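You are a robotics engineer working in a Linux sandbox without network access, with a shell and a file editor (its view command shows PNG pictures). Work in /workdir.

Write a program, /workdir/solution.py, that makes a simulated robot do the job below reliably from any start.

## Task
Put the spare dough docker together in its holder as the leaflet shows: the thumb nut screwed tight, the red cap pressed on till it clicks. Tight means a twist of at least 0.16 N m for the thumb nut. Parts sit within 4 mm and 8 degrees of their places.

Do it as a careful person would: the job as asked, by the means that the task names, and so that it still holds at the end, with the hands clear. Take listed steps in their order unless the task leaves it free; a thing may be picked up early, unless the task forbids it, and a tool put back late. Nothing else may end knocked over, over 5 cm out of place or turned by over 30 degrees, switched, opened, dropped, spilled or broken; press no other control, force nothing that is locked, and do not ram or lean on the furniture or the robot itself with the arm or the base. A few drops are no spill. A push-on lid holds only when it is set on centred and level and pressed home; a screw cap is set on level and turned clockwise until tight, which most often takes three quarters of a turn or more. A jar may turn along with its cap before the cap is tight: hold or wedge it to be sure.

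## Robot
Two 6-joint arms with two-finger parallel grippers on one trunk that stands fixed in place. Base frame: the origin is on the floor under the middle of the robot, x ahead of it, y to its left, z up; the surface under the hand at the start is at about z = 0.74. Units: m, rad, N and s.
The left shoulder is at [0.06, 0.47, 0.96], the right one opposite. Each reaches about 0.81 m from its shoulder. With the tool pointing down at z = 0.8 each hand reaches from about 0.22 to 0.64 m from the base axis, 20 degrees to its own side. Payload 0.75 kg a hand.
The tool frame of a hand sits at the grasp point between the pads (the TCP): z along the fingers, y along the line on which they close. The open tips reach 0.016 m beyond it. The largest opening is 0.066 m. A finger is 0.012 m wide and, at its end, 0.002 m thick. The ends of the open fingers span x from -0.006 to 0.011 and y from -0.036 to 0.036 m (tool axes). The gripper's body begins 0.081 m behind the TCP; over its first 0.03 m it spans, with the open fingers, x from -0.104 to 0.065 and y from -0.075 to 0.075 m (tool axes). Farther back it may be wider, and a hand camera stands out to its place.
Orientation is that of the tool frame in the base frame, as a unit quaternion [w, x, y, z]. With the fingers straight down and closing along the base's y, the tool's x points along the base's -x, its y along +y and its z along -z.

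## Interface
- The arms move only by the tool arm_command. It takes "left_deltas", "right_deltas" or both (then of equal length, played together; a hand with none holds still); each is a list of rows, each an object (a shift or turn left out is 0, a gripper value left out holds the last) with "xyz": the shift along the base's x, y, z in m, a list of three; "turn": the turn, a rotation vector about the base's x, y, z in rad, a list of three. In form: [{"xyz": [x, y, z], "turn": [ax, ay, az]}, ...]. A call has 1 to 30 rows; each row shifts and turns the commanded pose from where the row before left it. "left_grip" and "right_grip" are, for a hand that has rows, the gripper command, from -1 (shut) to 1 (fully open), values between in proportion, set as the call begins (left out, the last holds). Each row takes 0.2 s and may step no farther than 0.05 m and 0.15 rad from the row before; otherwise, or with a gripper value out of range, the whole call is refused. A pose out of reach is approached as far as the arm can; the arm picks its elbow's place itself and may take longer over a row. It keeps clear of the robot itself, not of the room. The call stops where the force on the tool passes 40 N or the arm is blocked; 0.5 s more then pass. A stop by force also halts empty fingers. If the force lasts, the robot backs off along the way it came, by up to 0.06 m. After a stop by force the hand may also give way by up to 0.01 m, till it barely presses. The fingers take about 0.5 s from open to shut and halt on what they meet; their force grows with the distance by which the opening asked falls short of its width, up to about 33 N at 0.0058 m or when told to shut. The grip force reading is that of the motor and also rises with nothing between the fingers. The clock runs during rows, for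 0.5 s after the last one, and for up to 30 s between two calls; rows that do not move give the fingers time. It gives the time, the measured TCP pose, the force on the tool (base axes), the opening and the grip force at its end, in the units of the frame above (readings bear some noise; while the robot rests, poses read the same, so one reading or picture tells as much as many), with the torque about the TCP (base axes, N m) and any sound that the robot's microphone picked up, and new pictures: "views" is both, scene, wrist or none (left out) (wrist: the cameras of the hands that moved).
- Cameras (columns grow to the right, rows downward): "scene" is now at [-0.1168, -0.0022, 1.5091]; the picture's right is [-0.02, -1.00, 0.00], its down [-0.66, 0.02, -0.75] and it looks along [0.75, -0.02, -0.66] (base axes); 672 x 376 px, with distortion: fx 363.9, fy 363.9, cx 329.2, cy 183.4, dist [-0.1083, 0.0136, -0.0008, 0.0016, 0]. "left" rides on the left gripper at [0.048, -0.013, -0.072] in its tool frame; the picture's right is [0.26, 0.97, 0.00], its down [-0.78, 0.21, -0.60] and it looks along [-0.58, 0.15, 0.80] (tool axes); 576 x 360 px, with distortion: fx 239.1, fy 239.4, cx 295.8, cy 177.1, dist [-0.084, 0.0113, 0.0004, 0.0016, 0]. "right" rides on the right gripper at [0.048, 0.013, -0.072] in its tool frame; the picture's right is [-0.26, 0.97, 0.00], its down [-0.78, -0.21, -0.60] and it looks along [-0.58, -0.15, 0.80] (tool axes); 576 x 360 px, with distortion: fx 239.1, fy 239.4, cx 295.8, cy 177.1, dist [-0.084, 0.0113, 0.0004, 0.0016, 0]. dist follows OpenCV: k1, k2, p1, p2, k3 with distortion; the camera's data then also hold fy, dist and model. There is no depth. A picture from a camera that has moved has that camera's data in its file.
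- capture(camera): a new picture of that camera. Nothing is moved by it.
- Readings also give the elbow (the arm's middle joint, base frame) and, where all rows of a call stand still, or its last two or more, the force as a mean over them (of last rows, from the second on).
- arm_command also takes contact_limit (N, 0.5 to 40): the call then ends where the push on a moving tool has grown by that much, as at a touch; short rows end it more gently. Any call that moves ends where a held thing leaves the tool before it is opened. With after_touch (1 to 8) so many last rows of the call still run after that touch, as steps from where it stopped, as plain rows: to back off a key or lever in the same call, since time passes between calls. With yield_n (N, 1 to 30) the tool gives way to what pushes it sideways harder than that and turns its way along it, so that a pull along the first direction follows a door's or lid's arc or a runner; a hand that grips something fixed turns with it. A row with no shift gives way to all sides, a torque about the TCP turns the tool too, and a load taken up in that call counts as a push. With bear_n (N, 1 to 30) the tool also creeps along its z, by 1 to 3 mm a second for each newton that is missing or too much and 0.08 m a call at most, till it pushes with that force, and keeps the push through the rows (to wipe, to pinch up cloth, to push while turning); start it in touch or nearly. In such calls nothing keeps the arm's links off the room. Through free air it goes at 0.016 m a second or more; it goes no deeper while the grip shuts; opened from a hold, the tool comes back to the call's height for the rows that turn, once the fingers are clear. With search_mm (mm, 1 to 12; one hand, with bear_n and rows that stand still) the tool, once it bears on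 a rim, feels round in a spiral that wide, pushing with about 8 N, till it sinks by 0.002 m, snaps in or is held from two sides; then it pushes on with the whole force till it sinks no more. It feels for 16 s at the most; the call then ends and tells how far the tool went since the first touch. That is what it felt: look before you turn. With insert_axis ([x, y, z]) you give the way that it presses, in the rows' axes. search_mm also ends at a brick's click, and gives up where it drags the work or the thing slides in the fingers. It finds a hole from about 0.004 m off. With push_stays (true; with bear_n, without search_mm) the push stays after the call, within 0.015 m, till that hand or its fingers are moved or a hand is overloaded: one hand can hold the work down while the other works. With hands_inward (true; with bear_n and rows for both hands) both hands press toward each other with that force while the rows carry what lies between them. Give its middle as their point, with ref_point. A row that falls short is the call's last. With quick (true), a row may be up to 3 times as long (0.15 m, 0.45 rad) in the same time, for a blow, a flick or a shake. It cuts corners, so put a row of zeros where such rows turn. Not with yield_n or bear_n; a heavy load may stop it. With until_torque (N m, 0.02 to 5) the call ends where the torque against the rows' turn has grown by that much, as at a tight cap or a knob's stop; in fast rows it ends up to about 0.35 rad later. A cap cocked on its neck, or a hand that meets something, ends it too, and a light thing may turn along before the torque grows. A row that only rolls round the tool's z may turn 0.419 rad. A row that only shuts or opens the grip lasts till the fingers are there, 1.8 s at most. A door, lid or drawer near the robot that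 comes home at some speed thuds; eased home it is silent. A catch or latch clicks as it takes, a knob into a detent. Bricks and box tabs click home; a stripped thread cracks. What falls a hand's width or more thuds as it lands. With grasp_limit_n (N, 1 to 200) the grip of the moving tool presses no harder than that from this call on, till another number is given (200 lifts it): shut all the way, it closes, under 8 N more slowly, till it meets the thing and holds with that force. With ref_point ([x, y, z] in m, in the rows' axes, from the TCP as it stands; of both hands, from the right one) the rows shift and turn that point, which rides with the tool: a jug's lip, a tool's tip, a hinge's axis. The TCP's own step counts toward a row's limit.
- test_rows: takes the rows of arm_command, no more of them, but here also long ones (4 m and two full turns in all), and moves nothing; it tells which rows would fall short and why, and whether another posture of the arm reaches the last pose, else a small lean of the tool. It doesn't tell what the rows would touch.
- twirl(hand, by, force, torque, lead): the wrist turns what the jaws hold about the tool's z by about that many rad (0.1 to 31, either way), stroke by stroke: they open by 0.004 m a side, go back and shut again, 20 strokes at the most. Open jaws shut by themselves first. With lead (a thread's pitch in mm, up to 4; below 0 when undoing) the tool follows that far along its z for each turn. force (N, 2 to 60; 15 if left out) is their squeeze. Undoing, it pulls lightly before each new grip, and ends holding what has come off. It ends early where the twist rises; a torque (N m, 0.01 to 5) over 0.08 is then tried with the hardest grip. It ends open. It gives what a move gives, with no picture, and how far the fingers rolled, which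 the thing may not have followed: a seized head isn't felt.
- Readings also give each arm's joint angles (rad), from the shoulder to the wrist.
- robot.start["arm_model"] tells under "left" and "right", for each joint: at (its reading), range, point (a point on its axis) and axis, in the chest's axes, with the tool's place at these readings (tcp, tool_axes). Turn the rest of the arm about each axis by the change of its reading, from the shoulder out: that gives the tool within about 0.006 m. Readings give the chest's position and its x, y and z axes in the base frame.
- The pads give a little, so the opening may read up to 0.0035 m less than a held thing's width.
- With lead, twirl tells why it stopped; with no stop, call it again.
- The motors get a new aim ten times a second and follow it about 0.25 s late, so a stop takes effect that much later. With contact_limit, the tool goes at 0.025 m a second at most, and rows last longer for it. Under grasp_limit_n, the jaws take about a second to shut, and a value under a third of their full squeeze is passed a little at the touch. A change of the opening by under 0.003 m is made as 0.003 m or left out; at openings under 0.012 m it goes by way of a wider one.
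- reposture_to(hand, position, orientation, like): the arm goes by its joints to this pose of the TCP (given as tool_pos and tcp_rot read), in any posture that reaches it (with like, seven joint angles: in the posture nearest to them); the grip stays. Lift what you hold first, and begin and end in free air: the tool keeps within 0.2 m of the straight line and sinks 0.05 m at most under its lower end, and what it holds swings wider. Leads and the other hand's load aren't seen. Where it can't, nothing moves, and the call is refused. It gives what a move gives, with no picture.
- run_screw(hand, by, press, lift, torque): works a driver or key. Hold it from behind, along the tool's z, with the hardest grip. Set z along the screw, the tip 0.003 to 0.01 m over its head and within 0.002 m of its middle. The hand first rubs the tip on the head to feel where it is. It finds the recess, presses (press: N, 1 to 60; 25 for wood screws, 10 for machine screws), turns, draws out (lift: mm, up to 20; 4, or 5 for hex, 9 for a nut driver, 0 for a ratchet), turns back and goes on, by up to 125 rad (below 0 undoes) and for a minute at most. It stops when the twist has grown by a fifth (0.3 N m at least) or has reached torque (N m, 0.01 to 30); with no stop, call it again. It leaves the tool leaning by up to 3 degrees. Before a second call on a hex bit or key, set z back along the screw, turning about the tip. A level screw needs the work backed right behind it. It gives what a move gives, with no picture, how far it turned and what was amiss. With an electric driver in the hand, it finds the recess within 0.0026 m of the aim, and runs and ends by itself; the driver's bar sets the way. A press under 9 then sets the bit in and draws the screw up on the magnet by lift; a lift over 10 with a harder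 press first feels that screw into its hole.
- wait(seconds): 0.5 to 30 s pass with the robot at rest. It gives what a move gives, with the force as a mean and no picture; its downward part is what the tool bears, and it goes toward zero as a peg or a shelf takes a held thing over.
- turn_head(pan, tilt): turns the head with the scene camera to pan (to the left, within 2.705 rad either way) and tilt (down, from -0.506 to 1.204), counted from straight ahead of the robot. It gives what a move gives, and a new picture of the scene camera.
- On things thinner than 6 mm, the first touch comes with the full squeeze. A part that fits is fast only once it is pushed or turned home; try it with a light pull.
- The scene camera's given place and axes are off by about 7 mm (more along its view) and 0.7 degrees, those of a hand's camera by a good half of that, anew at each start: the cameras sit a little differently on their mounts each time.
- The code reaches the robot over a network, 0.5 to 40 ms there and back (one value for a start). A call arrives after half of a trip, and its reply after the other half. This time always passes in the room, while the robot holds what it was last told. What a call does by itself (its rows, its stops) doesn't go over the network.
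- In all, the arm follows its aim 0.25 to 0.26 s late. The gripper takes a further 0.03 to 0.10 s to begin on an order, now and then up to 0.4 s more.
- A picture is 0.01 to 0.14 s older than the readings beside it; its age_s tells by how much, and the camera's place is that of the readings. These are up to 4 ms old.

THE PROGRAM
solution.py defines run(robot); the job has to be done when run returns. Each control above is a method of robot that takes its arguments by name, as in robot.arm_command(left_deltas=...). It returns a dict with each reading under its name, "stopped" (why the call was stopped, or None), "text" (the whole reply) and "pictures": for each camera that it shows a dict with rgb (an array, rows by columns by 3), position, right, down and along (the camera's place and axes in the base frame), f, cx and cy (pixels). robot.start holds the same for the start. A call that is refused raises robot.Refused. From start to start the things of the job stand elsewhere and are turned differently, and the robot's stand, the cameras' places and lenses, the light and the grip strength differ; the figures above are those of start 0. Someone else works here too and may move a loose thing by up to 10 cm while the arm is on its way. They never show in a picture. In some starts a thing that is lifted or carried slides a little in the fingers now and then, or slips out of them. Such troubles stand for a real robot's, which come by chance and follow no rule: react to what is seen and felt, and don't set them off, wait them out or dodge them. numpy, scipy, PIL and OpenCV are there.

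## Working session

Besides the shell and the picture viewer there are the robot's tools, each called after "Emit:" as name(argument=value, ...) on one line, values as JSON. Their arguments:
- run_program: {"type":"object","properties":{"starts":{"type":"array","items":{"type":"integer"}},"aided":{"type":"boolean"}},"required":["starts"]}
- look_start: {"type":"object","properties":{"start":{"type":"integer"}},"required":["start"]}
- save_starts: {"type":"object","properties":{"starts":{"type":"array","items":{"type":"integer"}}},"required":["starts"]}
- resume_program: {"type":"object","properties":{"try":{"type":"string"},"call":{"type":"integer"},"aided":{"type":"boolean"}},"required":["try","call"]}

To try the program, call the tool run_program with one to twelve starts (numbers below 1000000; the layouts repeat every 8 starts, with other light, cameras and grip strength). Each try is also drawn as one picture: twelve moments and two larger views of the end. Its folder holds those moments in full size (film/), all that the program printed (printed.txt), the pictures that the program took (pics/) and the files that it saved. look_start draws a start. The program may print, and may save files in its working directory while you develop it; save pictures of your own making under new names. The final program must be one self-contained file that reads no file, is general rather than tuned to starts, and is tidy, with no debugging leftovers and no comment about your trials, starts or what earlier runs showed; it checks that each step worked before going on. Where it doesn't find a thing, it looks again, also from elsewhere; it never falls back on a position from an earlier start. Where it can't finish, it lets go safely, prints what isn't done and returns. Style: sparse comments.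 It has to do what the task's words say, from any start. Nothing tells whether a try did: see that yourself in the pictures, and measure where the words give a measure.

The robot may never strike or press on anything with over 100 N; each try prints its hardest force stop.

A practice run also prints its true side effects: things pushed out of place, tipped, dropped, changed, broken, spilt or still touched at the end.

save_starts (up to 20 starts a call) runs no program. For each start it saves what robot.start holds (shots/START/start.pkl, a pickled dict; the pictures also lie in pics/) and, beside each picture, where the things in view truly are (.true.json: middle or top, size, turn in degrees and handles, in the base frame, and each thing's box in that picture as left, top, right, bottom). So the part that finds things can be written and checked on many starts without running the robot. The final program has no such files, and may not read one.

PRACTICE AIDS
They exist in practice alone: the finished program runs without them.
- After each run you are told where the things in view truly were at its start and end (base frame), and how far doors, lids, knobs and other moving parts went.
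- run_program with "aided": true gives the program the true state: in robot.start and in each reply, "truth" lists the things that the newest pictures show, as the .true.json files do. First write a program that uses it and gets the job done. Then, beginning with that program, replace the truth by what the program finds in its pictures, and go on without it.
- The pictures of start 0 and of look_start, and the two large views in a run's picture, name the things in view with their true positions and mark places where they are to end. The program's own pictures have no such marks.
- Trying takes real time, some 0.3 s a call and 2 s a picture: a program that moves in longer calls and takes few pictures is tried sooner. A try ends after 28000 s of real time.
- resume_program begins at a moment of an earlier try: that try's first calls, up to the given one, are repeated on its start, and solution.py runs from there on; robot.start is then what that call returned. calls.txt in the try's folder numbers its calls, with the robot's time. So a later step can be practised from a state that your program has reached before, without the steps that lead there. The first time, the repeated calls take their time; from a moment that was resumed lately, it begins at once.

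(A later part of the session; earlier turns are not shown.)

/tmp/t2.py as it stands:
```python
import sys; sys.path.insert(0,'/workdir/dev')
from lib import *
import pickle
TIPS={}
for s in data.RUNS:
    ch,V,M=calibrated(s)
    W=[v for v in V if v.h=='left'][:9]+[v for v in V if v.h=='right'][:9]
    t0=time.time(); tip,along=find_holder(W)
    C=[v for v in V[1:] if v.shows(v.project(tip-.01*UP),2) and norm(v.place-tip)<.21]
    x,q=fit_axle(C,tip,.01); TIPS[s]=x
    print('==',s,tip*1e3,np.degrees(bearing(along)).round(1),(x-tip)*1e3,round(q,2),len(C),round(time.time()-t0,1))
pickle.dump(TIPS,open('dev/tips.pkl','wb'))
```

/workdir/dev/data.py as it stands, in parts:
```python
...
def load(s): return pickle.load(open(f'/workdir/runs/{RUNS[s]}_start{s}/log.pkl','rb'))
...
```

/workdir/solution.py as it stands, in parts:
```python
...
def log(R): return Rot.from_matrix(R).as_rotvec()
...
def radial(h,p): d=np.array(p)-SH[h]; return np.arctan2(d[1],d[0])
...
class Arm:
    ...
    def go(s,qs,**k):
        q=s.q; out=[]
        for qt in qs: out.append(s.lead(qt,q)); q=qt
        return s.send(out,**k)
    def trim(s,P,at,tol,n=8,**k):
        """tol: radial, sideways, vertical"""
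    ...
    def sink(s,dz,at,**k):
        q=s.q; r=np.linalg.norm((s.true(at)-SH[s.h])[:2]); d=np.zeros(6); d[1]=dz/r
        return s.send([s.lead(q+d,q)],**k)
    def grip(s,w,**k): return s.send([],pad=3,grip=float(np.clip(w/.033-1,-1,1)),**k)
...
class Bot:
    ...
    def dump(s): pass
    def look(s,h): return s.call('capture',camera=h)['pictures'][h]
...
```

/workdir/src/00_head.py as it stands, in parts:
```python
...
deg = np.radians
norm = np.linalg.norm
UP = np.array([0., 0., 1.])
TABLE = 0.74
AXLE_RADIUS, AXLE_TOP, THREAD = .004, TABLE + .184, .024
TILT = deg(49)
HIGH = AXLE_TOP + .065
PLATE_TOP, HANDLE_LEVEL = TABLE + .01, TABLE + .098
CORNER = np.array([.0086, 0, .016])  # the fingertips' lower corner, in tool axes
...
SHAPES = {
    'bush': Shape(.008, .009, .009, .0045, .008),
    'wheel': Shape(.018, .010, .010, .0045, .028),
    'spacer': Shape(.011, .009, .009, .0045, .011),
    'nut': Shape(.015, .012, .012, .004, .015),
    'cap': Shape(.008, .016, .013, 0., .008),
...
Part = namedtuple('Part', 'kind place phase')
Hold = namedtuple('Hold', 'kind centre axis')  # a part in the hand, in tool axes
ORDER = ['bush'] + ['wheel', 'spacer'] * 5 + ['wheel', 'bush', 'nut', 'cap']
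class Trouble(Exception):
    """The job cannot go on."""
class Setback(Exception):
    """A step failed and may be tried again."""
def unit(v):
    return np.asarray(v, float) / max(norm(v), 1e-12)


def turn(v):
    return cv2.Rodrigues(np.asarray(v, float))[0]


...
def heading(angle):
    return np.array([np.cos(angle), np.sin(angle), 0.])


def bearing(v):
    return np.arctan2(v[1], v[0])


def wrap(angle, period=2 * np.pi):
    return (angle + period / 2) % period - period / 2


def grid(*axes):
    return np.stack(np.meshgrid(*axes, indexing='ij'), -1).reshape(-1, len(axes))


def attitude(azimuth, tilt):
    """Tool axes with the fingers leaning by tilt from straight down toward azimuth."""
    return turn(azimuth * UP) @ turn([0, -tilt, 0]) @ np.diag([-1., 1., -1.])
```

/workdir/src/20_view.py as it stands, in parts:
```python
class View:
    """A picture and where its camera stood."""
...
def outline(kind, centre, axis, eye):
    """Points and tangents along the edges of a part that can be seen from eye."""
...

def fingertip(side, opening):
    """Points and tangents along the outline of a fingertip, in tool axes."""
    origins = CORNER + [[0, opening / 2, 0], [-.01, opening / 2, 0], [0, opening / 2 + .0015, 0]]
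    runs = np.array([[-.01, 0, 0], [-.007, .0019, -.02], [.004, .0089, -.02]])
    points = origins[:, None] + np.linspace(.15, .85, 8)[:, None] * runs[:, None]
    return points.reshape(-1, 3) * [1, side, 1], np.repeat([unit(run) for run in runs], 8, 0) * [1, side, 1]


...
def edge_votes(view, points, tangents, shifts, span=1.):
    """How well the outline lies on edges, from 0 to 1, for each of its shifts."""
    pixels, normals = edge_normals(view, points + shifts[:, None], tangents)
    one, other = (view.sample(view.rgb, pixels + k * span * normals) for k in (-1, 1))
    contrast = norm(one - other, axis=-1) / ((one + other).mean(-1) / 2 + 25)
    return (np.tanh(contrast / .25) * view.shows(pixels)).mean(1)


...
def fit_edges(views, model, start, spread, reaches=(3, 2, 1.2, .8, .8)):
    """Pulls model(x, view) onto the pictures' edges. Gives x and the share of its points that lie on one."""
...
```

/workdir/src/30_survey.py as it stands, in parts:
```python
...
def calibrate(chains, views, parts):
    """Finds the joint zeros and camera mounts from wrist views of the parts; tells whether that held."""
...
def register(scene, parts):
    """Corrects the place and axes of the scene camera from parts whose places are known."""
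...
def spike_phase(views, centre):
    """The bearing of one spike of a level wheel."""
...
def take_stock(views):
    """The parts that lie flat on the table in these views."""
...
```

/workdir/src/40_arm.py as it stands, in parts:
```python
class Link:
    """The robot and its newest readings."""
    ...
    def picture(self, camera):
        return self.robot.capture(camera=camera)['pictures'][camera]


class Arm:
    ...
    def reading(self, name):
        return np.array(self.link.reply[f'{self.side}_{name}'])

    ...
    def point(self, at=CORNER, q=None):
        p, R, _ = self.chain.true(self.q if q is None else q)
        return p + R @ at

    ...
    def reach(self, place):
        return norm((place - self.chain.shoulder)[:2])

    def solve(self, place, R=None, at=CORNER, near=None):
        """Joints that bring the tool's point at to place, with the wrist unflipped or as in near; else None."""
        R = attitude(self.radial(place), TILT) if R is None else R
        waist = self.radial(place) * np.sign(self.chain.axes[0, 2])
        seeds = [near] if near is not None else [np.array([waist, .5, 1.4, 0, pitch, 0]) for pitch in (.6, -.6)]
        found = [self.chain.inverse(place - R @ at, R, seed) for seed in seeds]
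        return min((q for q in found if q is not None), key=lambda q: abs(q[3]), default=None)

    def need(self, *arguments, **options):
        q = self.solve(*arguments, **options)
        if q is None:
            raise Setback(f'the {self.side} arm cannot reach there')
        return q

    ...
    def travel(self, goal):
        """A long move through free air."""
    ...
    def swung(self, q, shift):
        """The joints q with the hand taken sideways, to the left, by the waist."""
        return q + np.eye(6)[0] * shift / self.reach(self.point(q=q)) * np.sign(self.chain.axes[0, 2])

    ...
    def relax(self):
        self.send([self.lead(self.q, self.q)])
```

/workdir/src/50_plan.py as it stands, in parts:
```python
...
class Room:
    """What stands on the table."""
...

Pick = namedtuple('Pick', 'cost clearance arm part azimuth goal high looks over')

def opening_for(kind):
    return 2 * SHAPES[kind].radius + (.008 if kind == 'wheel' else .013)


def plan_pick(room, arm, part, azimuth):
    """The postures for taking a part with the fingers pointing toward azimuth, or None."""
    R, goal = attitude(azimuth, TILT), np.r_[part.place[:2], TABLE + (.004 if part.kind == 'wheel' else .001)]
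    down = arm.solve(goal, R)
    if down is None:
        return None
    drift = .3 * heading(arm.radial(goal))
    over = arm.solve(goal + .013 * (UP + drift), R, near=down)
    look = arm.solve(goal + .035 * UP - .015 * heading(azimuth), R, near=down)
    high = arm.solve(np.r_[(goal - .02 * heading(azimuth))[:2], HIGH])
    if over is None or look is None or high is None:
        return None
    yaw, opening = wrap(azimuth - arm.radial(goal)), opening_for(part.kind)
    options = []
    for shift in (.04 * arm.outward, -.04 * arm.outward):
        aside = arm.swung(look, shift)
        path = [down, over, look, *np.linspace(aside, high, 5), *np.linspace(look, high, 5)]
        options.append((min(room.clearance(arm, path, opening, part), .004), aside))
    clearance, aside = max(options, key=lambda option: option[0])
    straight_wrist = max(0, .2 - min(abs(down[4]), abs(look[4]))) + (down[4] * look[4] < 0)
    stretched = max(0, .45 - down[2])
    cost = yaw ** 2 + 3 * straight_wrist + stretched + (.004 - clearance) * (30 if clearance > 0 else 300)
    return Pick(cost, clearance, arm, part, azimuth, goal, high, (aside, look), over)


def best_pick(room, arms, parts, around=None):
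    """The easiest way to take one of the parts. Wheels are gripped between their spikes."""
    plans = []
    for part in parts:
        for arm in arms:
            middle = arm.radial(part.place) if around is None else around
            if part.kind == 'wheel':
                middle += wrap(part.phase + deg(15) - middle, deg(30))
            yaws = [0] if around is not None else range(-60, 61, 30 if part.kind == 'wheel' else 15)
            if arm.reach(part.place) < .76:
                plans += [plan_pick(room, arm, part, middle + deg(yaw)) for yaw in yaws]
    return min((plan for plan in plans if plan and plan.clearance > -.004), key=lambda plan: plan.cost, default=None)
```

```bash
cd /workdir && python3 - <<'E'
s=open('src/00_head.py').read()
s=s.replace("Hold = namedtuple('Hold', 'kind centre axis')  # a part in the hand, in tool axes","Hold = namedtuple('Hold', 'kind centre tilt')  # centre in tool axes; the tool's tilt that holds it level")
s=s.replace("PLATE_TOP, HANDLE_LEVEL = TABLE + .01, TABLE + .098","PLATE_TOP, COLLAR, HANDLE_LEVEL = TABLE + .01, TABLE + .0355, TABLE + .098")
open('src/00_head.py','w').write(s)
s=open('src/30_survey.py').read()
s=s.replace('''            return np.r_[middle, AXLE_TOP] - .0755 * along, along
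    return None
''','''            x, _ = fit_edges(views, lambda x, view: plate_outline(np.r_[x[:2], PLATE_TOP], x[2]),
                             [*middle, bearing(along)], [.004, .004, .03])
            return np.r_[x[:2], AXLE_TOP] - .0755 * heading(x[2]), heading(x[2])
    return None
''')
s=s.replace('''def fit_axle(''','''def fit_near(views, kind, guess, slack):
    """The centre of a level part within slack of guess, and how well it fits."""
    steps = np.linspace(-slack, slack, int(slack / .0008) * 2 + 1)
    shifts = grid(steps, steps, [-.0012, 0, .0012])
    votes = sum(edge_votes(view, *outline(kind, guess, UP, view.place), shifts, 1.5) for view in views)
    return fit_edges(views, lambda x, view: outline(kind, x, UP, view.place), guess + shifts[votes.argmax()], [.002] * 3)


def fit_held(views, hold):
    """How the part now sits between the fingers, and how well that fits."""
    def model(x, view, shown=None):
        axis = attitude(0, x[3])[2]
        points, tangents = outline(hold.kind, view.tcp + view.tool @ x[:3], view.tool @ axis, view.place)
        shown = ~behind_fingers(view, points) if shown is None else shown
        return points[shown], tangents[shown]

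    steps = np.arange(-.006, .0061, .0006)
    shifts, best = grid(steps, [0], steps), []
    for lean in deg(np.arange(-20, 21, 4)):
        guess = np.r_[hold.centre, hold.tilt + lean]
        votes = np.mean([edge_votes(view, *model(guess, view), shifts @ view.tool.T, 1.5) for view in views], 0)
        votes -= 8 * norm(shifts, axis=1) + .15 * abs(lean)
        best.append((votes.max(), guess + np.r_[shifts[votes.argmax()], 0]))
    guess = max(best, key=lambda pair: pair[0])[1]
    shown = ~behind_fingers(views[0], model(guess, views[0], slice(None))[0])
    x, quality = fit_edges(views, lambda x, view: model(x, view, shown), guess, [.001, .00015, .001, .04], (2, 1.2, .8, .8))
    return Hold(hold.kind, x[:3], x[3]), quality


def fit_axle(''')
open('src/30_survey.py','w').write(s)
s=open('src/20_view.py').read()
s=s.replace('''def fingertip(''','''def plate_outline(middle, azimuth):
    corners = np.array([[1, 1, 0], [-1, 1, 0], [-1, -1, 0], [1, -1, 0]]) * [.1105, .045, 0] @ turn(-azimuth * UP)
    runs = np.roll(corners, 1, 0) - corners
    points = middle + corners[:, None] + np.linspace(.05, .95, 10)[:, None] * runs[:, None]
    return points.reshape(-1, 3), np.repeat([unit(run) for run in runs], 10, 0)


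def behind_fingers(view, points):
    sights = points + np.linspace(.01, .5, 40)[:, None, None] * (view.place - points)
    x, y, z = np.moveaxis((sights - view.tcp) @ view.tool - CORNER, -1, 0)
    inside = (z < .0005) & (x < .0005 - .2 * z) & (x > .35 * z - .0105) & (abs(y) > view.opening / 2 - .0004)
    return (inside & (abs(y) < view.opening / 2 + .002 - .445 * z)).any(0)


def fingertip(''')
open('src/20_view.py','w').write(s)
s=open('src/50_plan.py').read()
s=s.replace('''def best_pick(room, arms, parts, around=None):''','''def best_pick(room, arms, parts):''')
s=s.replace('''            middle = arm.radial(part.place) if around is None else around
            if part.kind == 'wheel':
                middle += wrap(part.phase + deg(15) - middle, deg(30))
            yaws = [0] if around is not None else range(-60, 61, 30 if part.kind == 'wheel' else 15)
            if arm.reach(part.place) < .76:
                plans += [plan_pick(room, arm, part, middle + deg(yaw)) for yaw in yaws]
''','''            middle, step = grip_azimuth(part, arm.radial(part.place)), 30 if part.kind == 'wheel' else 15
            if arm.reach(part.place) < .76:
                plans += [plan_pick(room, arm, part, middle + deg(yaw)) for yaw in range(-60, 61, step)]
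''')
s=s.replace('''    """The easiest way to take one of the parts. Wheels are gripped between their spikes."""''','''    """The easiest way to take one of the parts, or None."""''')
s=s.replace('''def plan_pick(''','''def grip_azimuth(part, wish):
    """The nearest direction of the fingers that suits the part: a wheel is gripped between its spikes."""
    return wish + wrap(part.phase + deg(15) - wish, deg(30)) * (part.kind == 'wheel')


def grip_place(part):
    return part.place - UP * (.001 if part.kind == 'wheel' else SHAPES[part.kind].height / 2 - .001)


def over(arm, goal, height):
    """The place at that height from which sinking by the shoulder leads to goal."""
    return goal + height * (UP + heading(arm.radial(goal)) * (arm.chain.shoulder - goal)[2] / arm.reach(goal))


def plan_pick(''')
s=s.replace("attitude(azimuth, TILT), np.r_[part.place[:2], TABLE + (.004 if part.kind == 'wheel' else .001)]","attitude(azimuth, TILT), grip_place(part)")
s=s.replace('''    drift = .3 * heading(arm.radial(goal))
    over = arm.solve(goal + .013 * (UP + drift), R, near=down)
''','''    above = arm.solve(over(arm, goal, .013), R, near=down)
''').replace("if over is None or","if above is None or").replace("[down, over, look,","[down, above, look,")
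s=s.replace("'cost clearance arm part azimuth goal high looks over'","'cost clearance arm part azimuth high looks'").replace("azimuth, goal, high, (aside, look), over)","azimuth, high, (aside, look))")
open('src/50_plan.py','w').write(s)
E
cat > src/60_job.py <<'E'


class Job:
    # Where the left hand looks at the table from (x, y, z, azimuth, tilt); the right hand mirrors it.
    TOUR = [(.30, .30, .99, 0, 15), (.30, .08, .99, 0, 15), (.45, .14, .99, 0, 20), (.50, .40, .99, -80, 20),
            (.46, .16, 1., -60, 25), (.38, .02, 1., -50, 30), (.36, .22, 1.08, -30, 5)]

    def __init__(self, robot):
        self.link = Link(robot)
        self.arms = [Arm(self.link, side) for side in ('left', 'right')]
        self.done = 0
        self.room = self.tip = self.scene = self.arm = self.hold = self.pick = None

    def park(self, arm):
        arm.travel(arm.need(np.array([.42, .4 * arm.outward, HIGH])))

    def tour(self):
        views = []
        for arm in self.arms:
            arm.grip(.066)
            for x, y, z, azimuth, tilt in self.TOUR:
                R = attitude(deg(azimuth) * arm.outward, deg(tilt))
                arm.travel(arm.need(np.array([x, y * arm.outward, z]), R, np.zeros(3)))
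                views.append(arm.look())
            self.park(arm)
        return views

    def survey(self):
        for arm in self.arms:
            self.park(arm)
        self.scene = View(self.link.call('turn_head', pan=0, tilt=.85)['pictures']['scene'])
        views = self.tour()
        if not calibrate([arm.chain for arm in self.arms], views, take_stock([self.scene])):
            raise Trouble('the hand cameras could not be matched to the table')
        holder = find_holder(views)
        if holder is None:
            raise Trouble('the holder was not found')
        self.room, self.tip = Room(*holder, take_stock(views)), holder[0]
        register(self.scene, self.room.parts)
        dev.survey(self, views)  #DEV

    def choose(self, kind):
        """Plans to take a part of this kind, looking again with the head and then the hands if none is known."""
        for look_again in (None, self.overview, self.tour):
            if look_again:
                self.room.parts = take_stock(look_again())
            pick = best_pick(self.room, self.arms, [part for part in self.room.parts if part.kind == kind])
            if pick:
                return pick
        raise Trouble(f'no {kind} was found within reach')

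    def overview(self):
        self.scene.rgb = self.link.picture('scene')['rgb']
        return [self.scene]

    def fetch(self, kind):
        self.pick = pick = self.choose(kind)
        self.arm = arm = pick.arm
        arm.grip(opening_for(kind))
        arm.travel(pick.high)
        arm.travel(pick.looks[0])
        views = [arm.look()]
        arm.go(pick.looks[1])
        views.append(arm.look())
        place, quality = fit_near(views, kind, pick.part.place, .008)
        part = Part(kind, place, spike_phase(views, place) if kind == 'wheel' else 0)
        dev.lying(self, views, part, quality)  #DEV
        self.room.parts = [other for other in self.room.parts if other is not pick.part]
        if quality < .55:
            raise Setback(f'the {kind} is not where it was')
        goal, R = grip_place(part), attitude(grip_azimuth(part, pick.azimuth), TILT)
        arm.go(arm.need(over(arm, goal, .013), R, near=arm.q))
        miss = arm.trim(goal, CORNER, np.array([.001, .0008]))
        for extra in (0, .001, .002, .003):
            if arm.point()[2] < goal[2] + .0008:
                break
            arm.sink(arm.point()[2] - goal[2] + extra)
            dev.show(arm, 'sink', goal)  #DEV
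        arm.relax()
        arm.grip(0)
        dev.show(arm, f'shut (trim {miss * 1e3})', goal)  #DEV
        axes = arm.axes
        centre = (place - arm.point(np.zeros(3))) @ axes * [1, 0, 1]
        self.hold = Hold(kind, centre, np.arctan2(-axes[2, 0], -axes[2, 2]))
        self.check_grip()
        arm.go(pick.looks[1])
        arm.travel(pick.high)

    def check_grip(self):
        if not -.005 < self.arm.reading('grip_width') - 2 * SHAPES[self.hold.kind].radius < .002:
            raise Setback(f'the {self.hold.kind} is not properly in the fingers')

    def on_axle(self, level, yaw=0, near=None, place=None):
        """Joints that hold the part level and in line with the axle, its centre at this height."""
        place = np.r_[(self.tip if place is None else place)[:2], level]
        return self.arm.need(place, attitude(self.arm.radial(place) + yaw, self.hold.tilt), self.hold.centre, near)

    def sight(self):
        """Measures the axle's top and the held part from two sides."""
        arm = self.arm
        q = self.on_axle(self.tip[2] + SHAPES[self.hold.kind].height / 2 + .018)
        views = []
        for shift in (.025, -.025):
            arm.go(arm.swung(q, shift * arm.outward))
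            views.append(arm.look())
        self.check_grip()
        tip, quality = fit_axle(views, self.tip, .008)
        hold, fit = fit_held(views, self.hold)
        dev.sighted(self, views, tip, quality, hold, fit)  #DEV
        if quality < .45:
            raise Setback('the axle was not seen')
        self.tip, self.hold = tip, hold

    def enter(self, offset):
        """Lowers the part over the axle's top; tells whether it went on."""
        arm, at = self.arm, self.hold.centre
        touch = self.tip + UP * SHAPES[self.hold.kind].height / 2 + offset * heading(arm.radial(self.tip))
        arm.go(self.on_axle(touch[2] + .009, place=touch))
        miss = arm.trim(touch, at, .0004, 14)
        dev.show(arm, f'above (trim {miss * 1e3})', touch, at)  #DEV
        for push in (.006, .008, .011):
            arm.sink(arm.point(at)[2] - touch[2] + push, at)
            dev.show(arm, 'enter', touch, at)  #DEV
            if arm.point(at)[2] < touch[2] - .004:
                return True
        arm.go(self.on_axle(touch[2] + .02))
        return False

    def thread(self):
        self.arm.travel(self.on_axle(HIGH))
        for offset in (0, 0, .0013, -.0013, .0026, -.0026):
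            self.sight()
            if self.enter(offset):
                return
        raise Setback(f'the {self.hold.kind} does not go on the axle')

    def lower(self, level):
        arm, at = self.arm, self.hold.centre
        while (now := arm.point(at)[2]) > level + .003:
            arm.go(*[self.on_axle(z) for z in np.linspace(now, max(level, now - .03), 4)[1:]], step=.008)
            dev.show(arm, 'lower', np.r_[self.tip[:2], level], at)  #DEV
            if arm.point(at)[2] > now - .001:
                break

    def withdraw(self):
        """Opens the fingers and takes them back from the axle."""
        arm = self.arm
        arm.grip(.066 if self.hold.kind == 'wheel' else opening_for(self.hold.kind))
        start, back = arm.point(), -heading(arm.radial(self.tip))
        arm.go(arm.need(start + .008 * back + .008 * UP), arm.need(start + .05 * back + .03 * UP))
        view = arm.look()
        arm.go(arm.need(start + .07 * back + .06 * UP))
        arm.travel(arm.need(np.r_[(start + .07 * back)[:2], HIGH]))
        return view

    def mount(self, kind):
        seat = np.r_[self.tip[:2], COLLAR + sum(SHAPES[k].height for k in ORDER[:self.done]) + SHAPES[kind].height / 2]
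        self.fetch(kind)
        self.thread()
        self.lower(seat[2] + .002)
        view = self.withdraw()
        place, quality = fit_near([view], kind, np.r_[self.tip[:2], seat[2]], .002)
        dev.seated(self, view, kind, place, quality, seat)  #DEV
        self.park(self.arm)

    def work(self):
        if self.room is None:  #DEV
            self.survey()
        for kind in ORDER[self.done:13]:
            dev.checkpoint(self)  #DEV
            self.mount(kind)
            self.done += 1
        dev.checkpoint(self)  #DEV
E
cat > dev/harness.py <<'E'


import pickle, os, re, io, time, traceback
np.set_printoptions(precision=1, suppress=True, linewidth=200)
SHORT = {'brass bush': 'bush', 'spiked wheel': 'wheel', 'wheel spacer': 'spacer', 'thumb nut': 'nut', 'axle cap': 'cap', 'docker frame': 'frame'}
class Spy:
    def __init__(s, robot): s.r = robot; s.start = robot.start; s.Refused = robot.Refused; s.n = 0; s.log = []; s.truth = None
    def __getattr__(s, name):
        def call(**k):
            try: r = getattr(s.r, name)(**k)
            except s.Refused as e:
                print('   REFUSED', s.n, name, str(e)[:200]); raise
            s.n += 1
            if r.get('truth'): s.truth = r['truth']
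            ex = [l for l in r.get('text', '').split('\n') if not re.match(r'(clock|left_|right_|chest|head|left joints|right joints|pictures)', l)]
            if name != 'capture' and (ex or r.get('stopped')): print('   !', s.n, name, str(ex)[:300], r.get('stopped'))
            s.log.append((name, k, {a: b for a, b in r.items() if a not in ('pictures', 'truth')}))
            return r
        return call
def plain(x):
    if isinstance(x, View): return {**{k: v for k, v in x.__dict__.items() if k != 'chain'}, 'side': x.chain and x.chain.side}
    if isinstance(x, tuple): return tuple(plain(i) for i in x)
    if isinstance(x, list): return [plain(i) for i in x]
    return x
class Dev:
    def __init__(s): s.rec = []; s.cps = {}
    def near(s, kind, p):
        T = [t for t in (s.spy.truth or []) if SHORT.get(t['name']) == kind]
        if not T: return ''
        t = min(T, key=lambda t: norm(np.array(t['centre']) - p))
        return f"T{(np.array(t['centre']) - p) * 1e3} yaw {t['yaw']} tilt {t['tilt']}"
    def survey(s, job, views):
        s.rec.append(('survey', plain(views), plain(job.scene)))
        print('stock', [sum(p.kind == k for p in job.room.parts) for k in SHAPES], 'tip', job.tip * 1e3, np.degrees(bearing(job.room.along)).round(1))
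        for a in job.arms: print('  cal', np.degrees(a.chain.errors[:9]), a.chain.errors[9:] * 1e3)
    def lying(s, job, views, part, q):
        s.rec.append(('lying', plain(views), plain(part), q, plain(job.pick.part))); a = job.arm
        print(f"  lying #{s.spy.n} {a.side} {part.place * 1e3} d{(part.place - job.pick.part.place) * 1e3} ph {np.degrees(wrap(part.phase - job.pick.part.phase, deg(30))):.1f} q {q:.2f} yaw {np.degrees(job.pick.azimuth - a.radial(part.place)):.0f} clr {job.pick.clearance * 1e3:.0f}", s.near(part.kind, part.place))
    def show(s, arm, msg, ref, at=CORNER):
        B = turn(-arm.radial(ref) * UP)
        print(f"    {msg} #{s.spy.n} {B @ (arm.point(at) - ref) * 1e3} e{((arm.q - arm.command) * 1e3).round().astype(int)} F{B @ arm.reading('contact_force')} w{arm.reading('grip_width') * 1e3:.1f}")
    def sighted(s, job, views, tip, q, hold, fit):
        s.rec.append(('sight', plain(views), tip, q, plain(hold), fit, plain(job.hold), job.tip)); a = job.arm; B = turn(-a.radial(tip) * UP)
        print(f"  sight #{s.spy.n} tip {tip * 1e3} d{B @ (tip - job.tip) * 1e3} q {q:.2f} hold {hold.centre * 1e3} {np.degrees(hold.tilt):.1f} d{attitude(0, TILT) @ (hold.centre - job.hold.centre) * 1e3} {np.degrees(hold.tilt - job.hold.tilt):.1f} q {fit:.2f}", s.near(hold.kind, a.point(hold.centre)))
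    def seated(s, job, view, kind, place, q, seat):
        s.rec.append(('seated', plain([view]), kind, place, q, seat))
        print(f"  seated #{s.spy.n} {(place - seat) * 1e3} q {q:.2f}", s.near(kind, seat), '| frame', s.near('frame', job.room.tip + [.091, 0, -.086]))
    def checkpoint(s, job):
        print(f"== {job.done} {(ORDER + ['end'])[job.done]} call {s.spy.n} t {job.link.reply['clock']:.0f}")
        s.cps[s.spy.n] = pickle.loads(pickle.dumps(dict(done=job.done, tip=job.tip, room=(job.room.tip, job.room.along, plain(job.room.parts)), scene=plain(job.scene),
            arms=[(a.chain.errors, a.command, a.command_pose) for a in job.arms])))
dev = Dev()
def run(robot):
    dev.spy = spy = Spy(robot); start = robot.start
    if RESUME:
        old = pickle.load(open(f'/workdir/runs/{RESUME[0]}/dev.pkl', 'rb')); spy.start = start = old['start']; spy.n = RESUME[1]
    job = Job(spy)
    if RESUME:
        c = old['cps'][RESUME[1]]; job.link.reply = {**old['start'], **robot.start}; job.done, job.tip = c['done'], c['tip']
        job.room = Room(*c['room'][:2], [Part(*p) for p in c['room'][2]]); job.scene = View.__new__(View); job.scene.__dict__.update(c['scene'], chain=None)
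        for a, (e, cm, cp) in zip(job.arms, c['arms']): a.chain.errors[:] = e; a.command, a.command_pose = cm, cp
    t0 = time.time()
    try: (EXPERIMENT or Job.work)(job)
    except Exception: traceback.print_exc()
    finally:
        print('calls', spy.n, 'clock', job.link.reply['clock'], 'real', round(time.time() - t0))
        pickle.dump(dict(start=start, rec=dev.rec, cps=dev.cps, log=spy.log), open('dev.pkl', 'wb'))
EXPERIMENT = RESUME = None
E
cat > build.py <<'E'
"""build.py final | dev [RUN CALL] [experiment.py]"""
import glob, sys, re
src = ''.join(open(f).read() for f in sorted(glob.glob('/workdir/src/*.py')))
a = sys.argv[1:]
if a[0] == 'final':
    src = ''.join(l for l in src.splitlines(True) if not l.rstrip().endswith('#DEV'))
else:
    src += open('/workdir/dev/harness.py').read()
    if len(a) > 2: src += f'RESUME = ({a[1]!r}, {int(a[2])})\n'
    if a[-1].endswith('.py'): src += open(a[-1]).read()
compile(src, 'solution.py', 'exec')
open('/workdir/solution.py', 'w').write(src)
E
python3 /tmp/t2.py && python3 build.py dev
```

```text
Traceback (most recent call last):
  File "/tmp/t2.py", line 8, in <module>
    t0=time.time(); tip,along=find_holder(W)
                              ^^^^^^^^^^^
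NameError: name 'find_holder' is not defined
```

```bash
cd /workdir && wc -l src/*.py && cat src/00_head.py src/10_chain.py
```

```text
   74 src/00_head.py
   63 src/10_chain.py
  215 src/20_view.py
  123 src/30_survey.py
  153 src/40_arm.py
   93 src/50_plan.py
  173 src/60_job.py
  894 total
"""Assembles the dough docker: bush, wheels and spacers, bush, thumb nut, cap."""
from collections import namedtuple

import cv2
import numpy as np
from scipy.ndimage import map_coordinates
from scipy.optimize import least_squares
from scipy.spatial.transform import Rotation

deg = np.radians
norm = np.linalg.norm
UP = np.array([0., 0., 1.])
TABLE = 0.74
AXLE_RADIUS, AXLE_TOP, THREAD = .004, TABLE + .184, .024
TILT = deg(49)
HIGH = AXLE_TOP + .065
PLATE_TOP, COLLAR, HANDLE_LEVEL = TABLE + .01, TABLE + .0355, TABLE + .098
CORNER = np.array([.0086, 0, .016])  # the fingertips' lower corner, in tool axes

Shape = namedtuple('Shape', 'radius height wall bore extent')
SHAPES = {
    'bush': Shape(.008, .009, .009, .0045, .008),
    'wheel': Shape(.018, .010, .010, .0045, .028),
    'spacer': Shape(.011, .009, .009, .0045, .011),
    'nut': Shape(.015, .012, .012, .004, .015),
    'cap': Shape(.008, .016, .013, 0., .008),
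}
Blob = namedtuple('Blob', 'kind pixel place')
Part = namedtuple('Part', 'kind place phase')
Hold = namedtuple('Hold', 'kind centre tilt')  # centre in tool axes; the tool's tilt that holds it level
ORDER = ['bush'] + ['wheel', 'spacer'] * 5 + ['wheel', 'bush', 'nut', 'cap']


class Trouble(Exception):
    """The job cannot go on."""


class Setback(Exception):
    """A step failed and may be tried again."""


def unit(v):
    return np.asarray(v, float) / max(norm(v), 1e-12)


def turn(v):
    return cv2.Rodrigues(np.asarray(v, float))[0]


def rotvec(R):
    return Rotation.from_matrix(R).as_rotvec()


def heading(angle):
    return np.array([np.cos(angle), np.sin(angle), 0.])


def bearing(v):
    return np.arctan2(v[1], v[0])


def wrap(angle, period=2 * np.pi):
    return (angle + period / 2) % period - period / 2


def grid(*axes):
    return np.stack(np.meshgrid(*axes, indexing='ij'), -1).reshape(-1, len(axes))


def attitude(azimuth, tilt):
    """Tool axes with the fingers leaning by tilt from straight down toward azimuth."""
    return turn(azimuth * UP) @ turn([0, -tilt, 0]) @ np.diag([-1., 1., -1.])


def camera_pose(picture):
    axes = Rotation.from_matrix([picture['right'], picture['down'], picture['along']]).as_matrix().T
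    return np.array(picture['position'], float), axes


class Chain:
    """Kinematics of one arm, with the calibration of its joints and its camera."""
    JOINTS = [0, 1, 3, 4, 5, 6]

    def __init__(self, start, side):
        model = {k: np.array(v) for k, v in start['arm_model'][side].items()
                 if k in ('at', 'range', 'point', 'axis', 'tcp', 'tool_axes')}
        chest = np.array(start['chest position'])
        self.side = side
        self.at, self.limits = model['at'][self.JOINTS], model['range'][self.JOINTS]
        self.points = model['point'][self.JOINTS] + chest
        self.axes = np.array([unit(a) for a in model['axis'][self.JOINTS]])
        self.tcp = model['tcp'] + chest
        self.tool = Rotation.from_matrix(model['tool_axes'].T).as_matrix()
        self.shoulder = np.r_[self.points[0, :2], self.points[1, 2]]
        (p, R), (place, axes) = self.read_pose(start), camera_pose(start['pictures'][side])
        self.mount = R.T @ (place - p), R.T @ axes
        self.errors = np.zeros(12)  # joint zeros, camera turn, camera shift

    def forward(self, q):
        """Tool place, tool axes and Jacobian."""
        R, t, axes, points = np.eye(3), np.zeros(3), [], []
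        for axis, point, angle in zip(self.axes, self.points, q - self.at):
            axes.append(R @ axis)
            points.append(R @ point + t)
            R = R @ turn(axis * angle)
            t = points[-1] - R @ point
        p, axes = R @ self.tcp + t, np.array(axes)
        return p, R @ self.tool, np.vstack([np.cross(axes, p - np.array(points)).T, axes.T])

    def true(self, q):
        return self.forward(q + self.errors[:6])

    def inverse(self, p, R, q):
        """Joint readings that truly put the tool at this pose, or None."""
        scale = np.array([1, 1, 1, .2, .2, .2])
        for _ in range(60):
            place, axes, J = self.true(q)
            miss, J = np.r_[p - place, rotvec(R @ axes.T)] * scale, J * scale[:, None]
            if norm(miss) < 3e-5:
                break
            step = J.T @ np.linalg.solve(J @ J.T + 1e-5 * np.eye(6), miss)
            q = np.clip(q + step / max(1, abs(step).max() / .3), *self.limits.T)
        return q if norm(miss) < 1e-3 else None

    def read_pose(self, reply):
        w, x, y, z = reply[self.side + '_tcp_rot']
        return np.array(reply[self.side + '_tool_pos']), Rotation.from_quat([x, y, z, w]).as_matrix()

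    def read_joints(self, reply):
        """The joint readings, refined by the finer pose reading."""
        q = np.array(reply[self.side + '_joint angles'])[self.JOINTS]
        (p, R), (place, axes, J) = self.read_pose(reply), self.forward(q)
        weight = np.repeat([3, .4], 3)
        miss = np.r_[p - place, rotvec(R @ axes.T)] * weight
        return q + np.linalg.lstsq(np.vstack([J * weight[:, None], np.eye(6)]), np.r_[miss, np.zeros(6)], rcond=None)[0]
```

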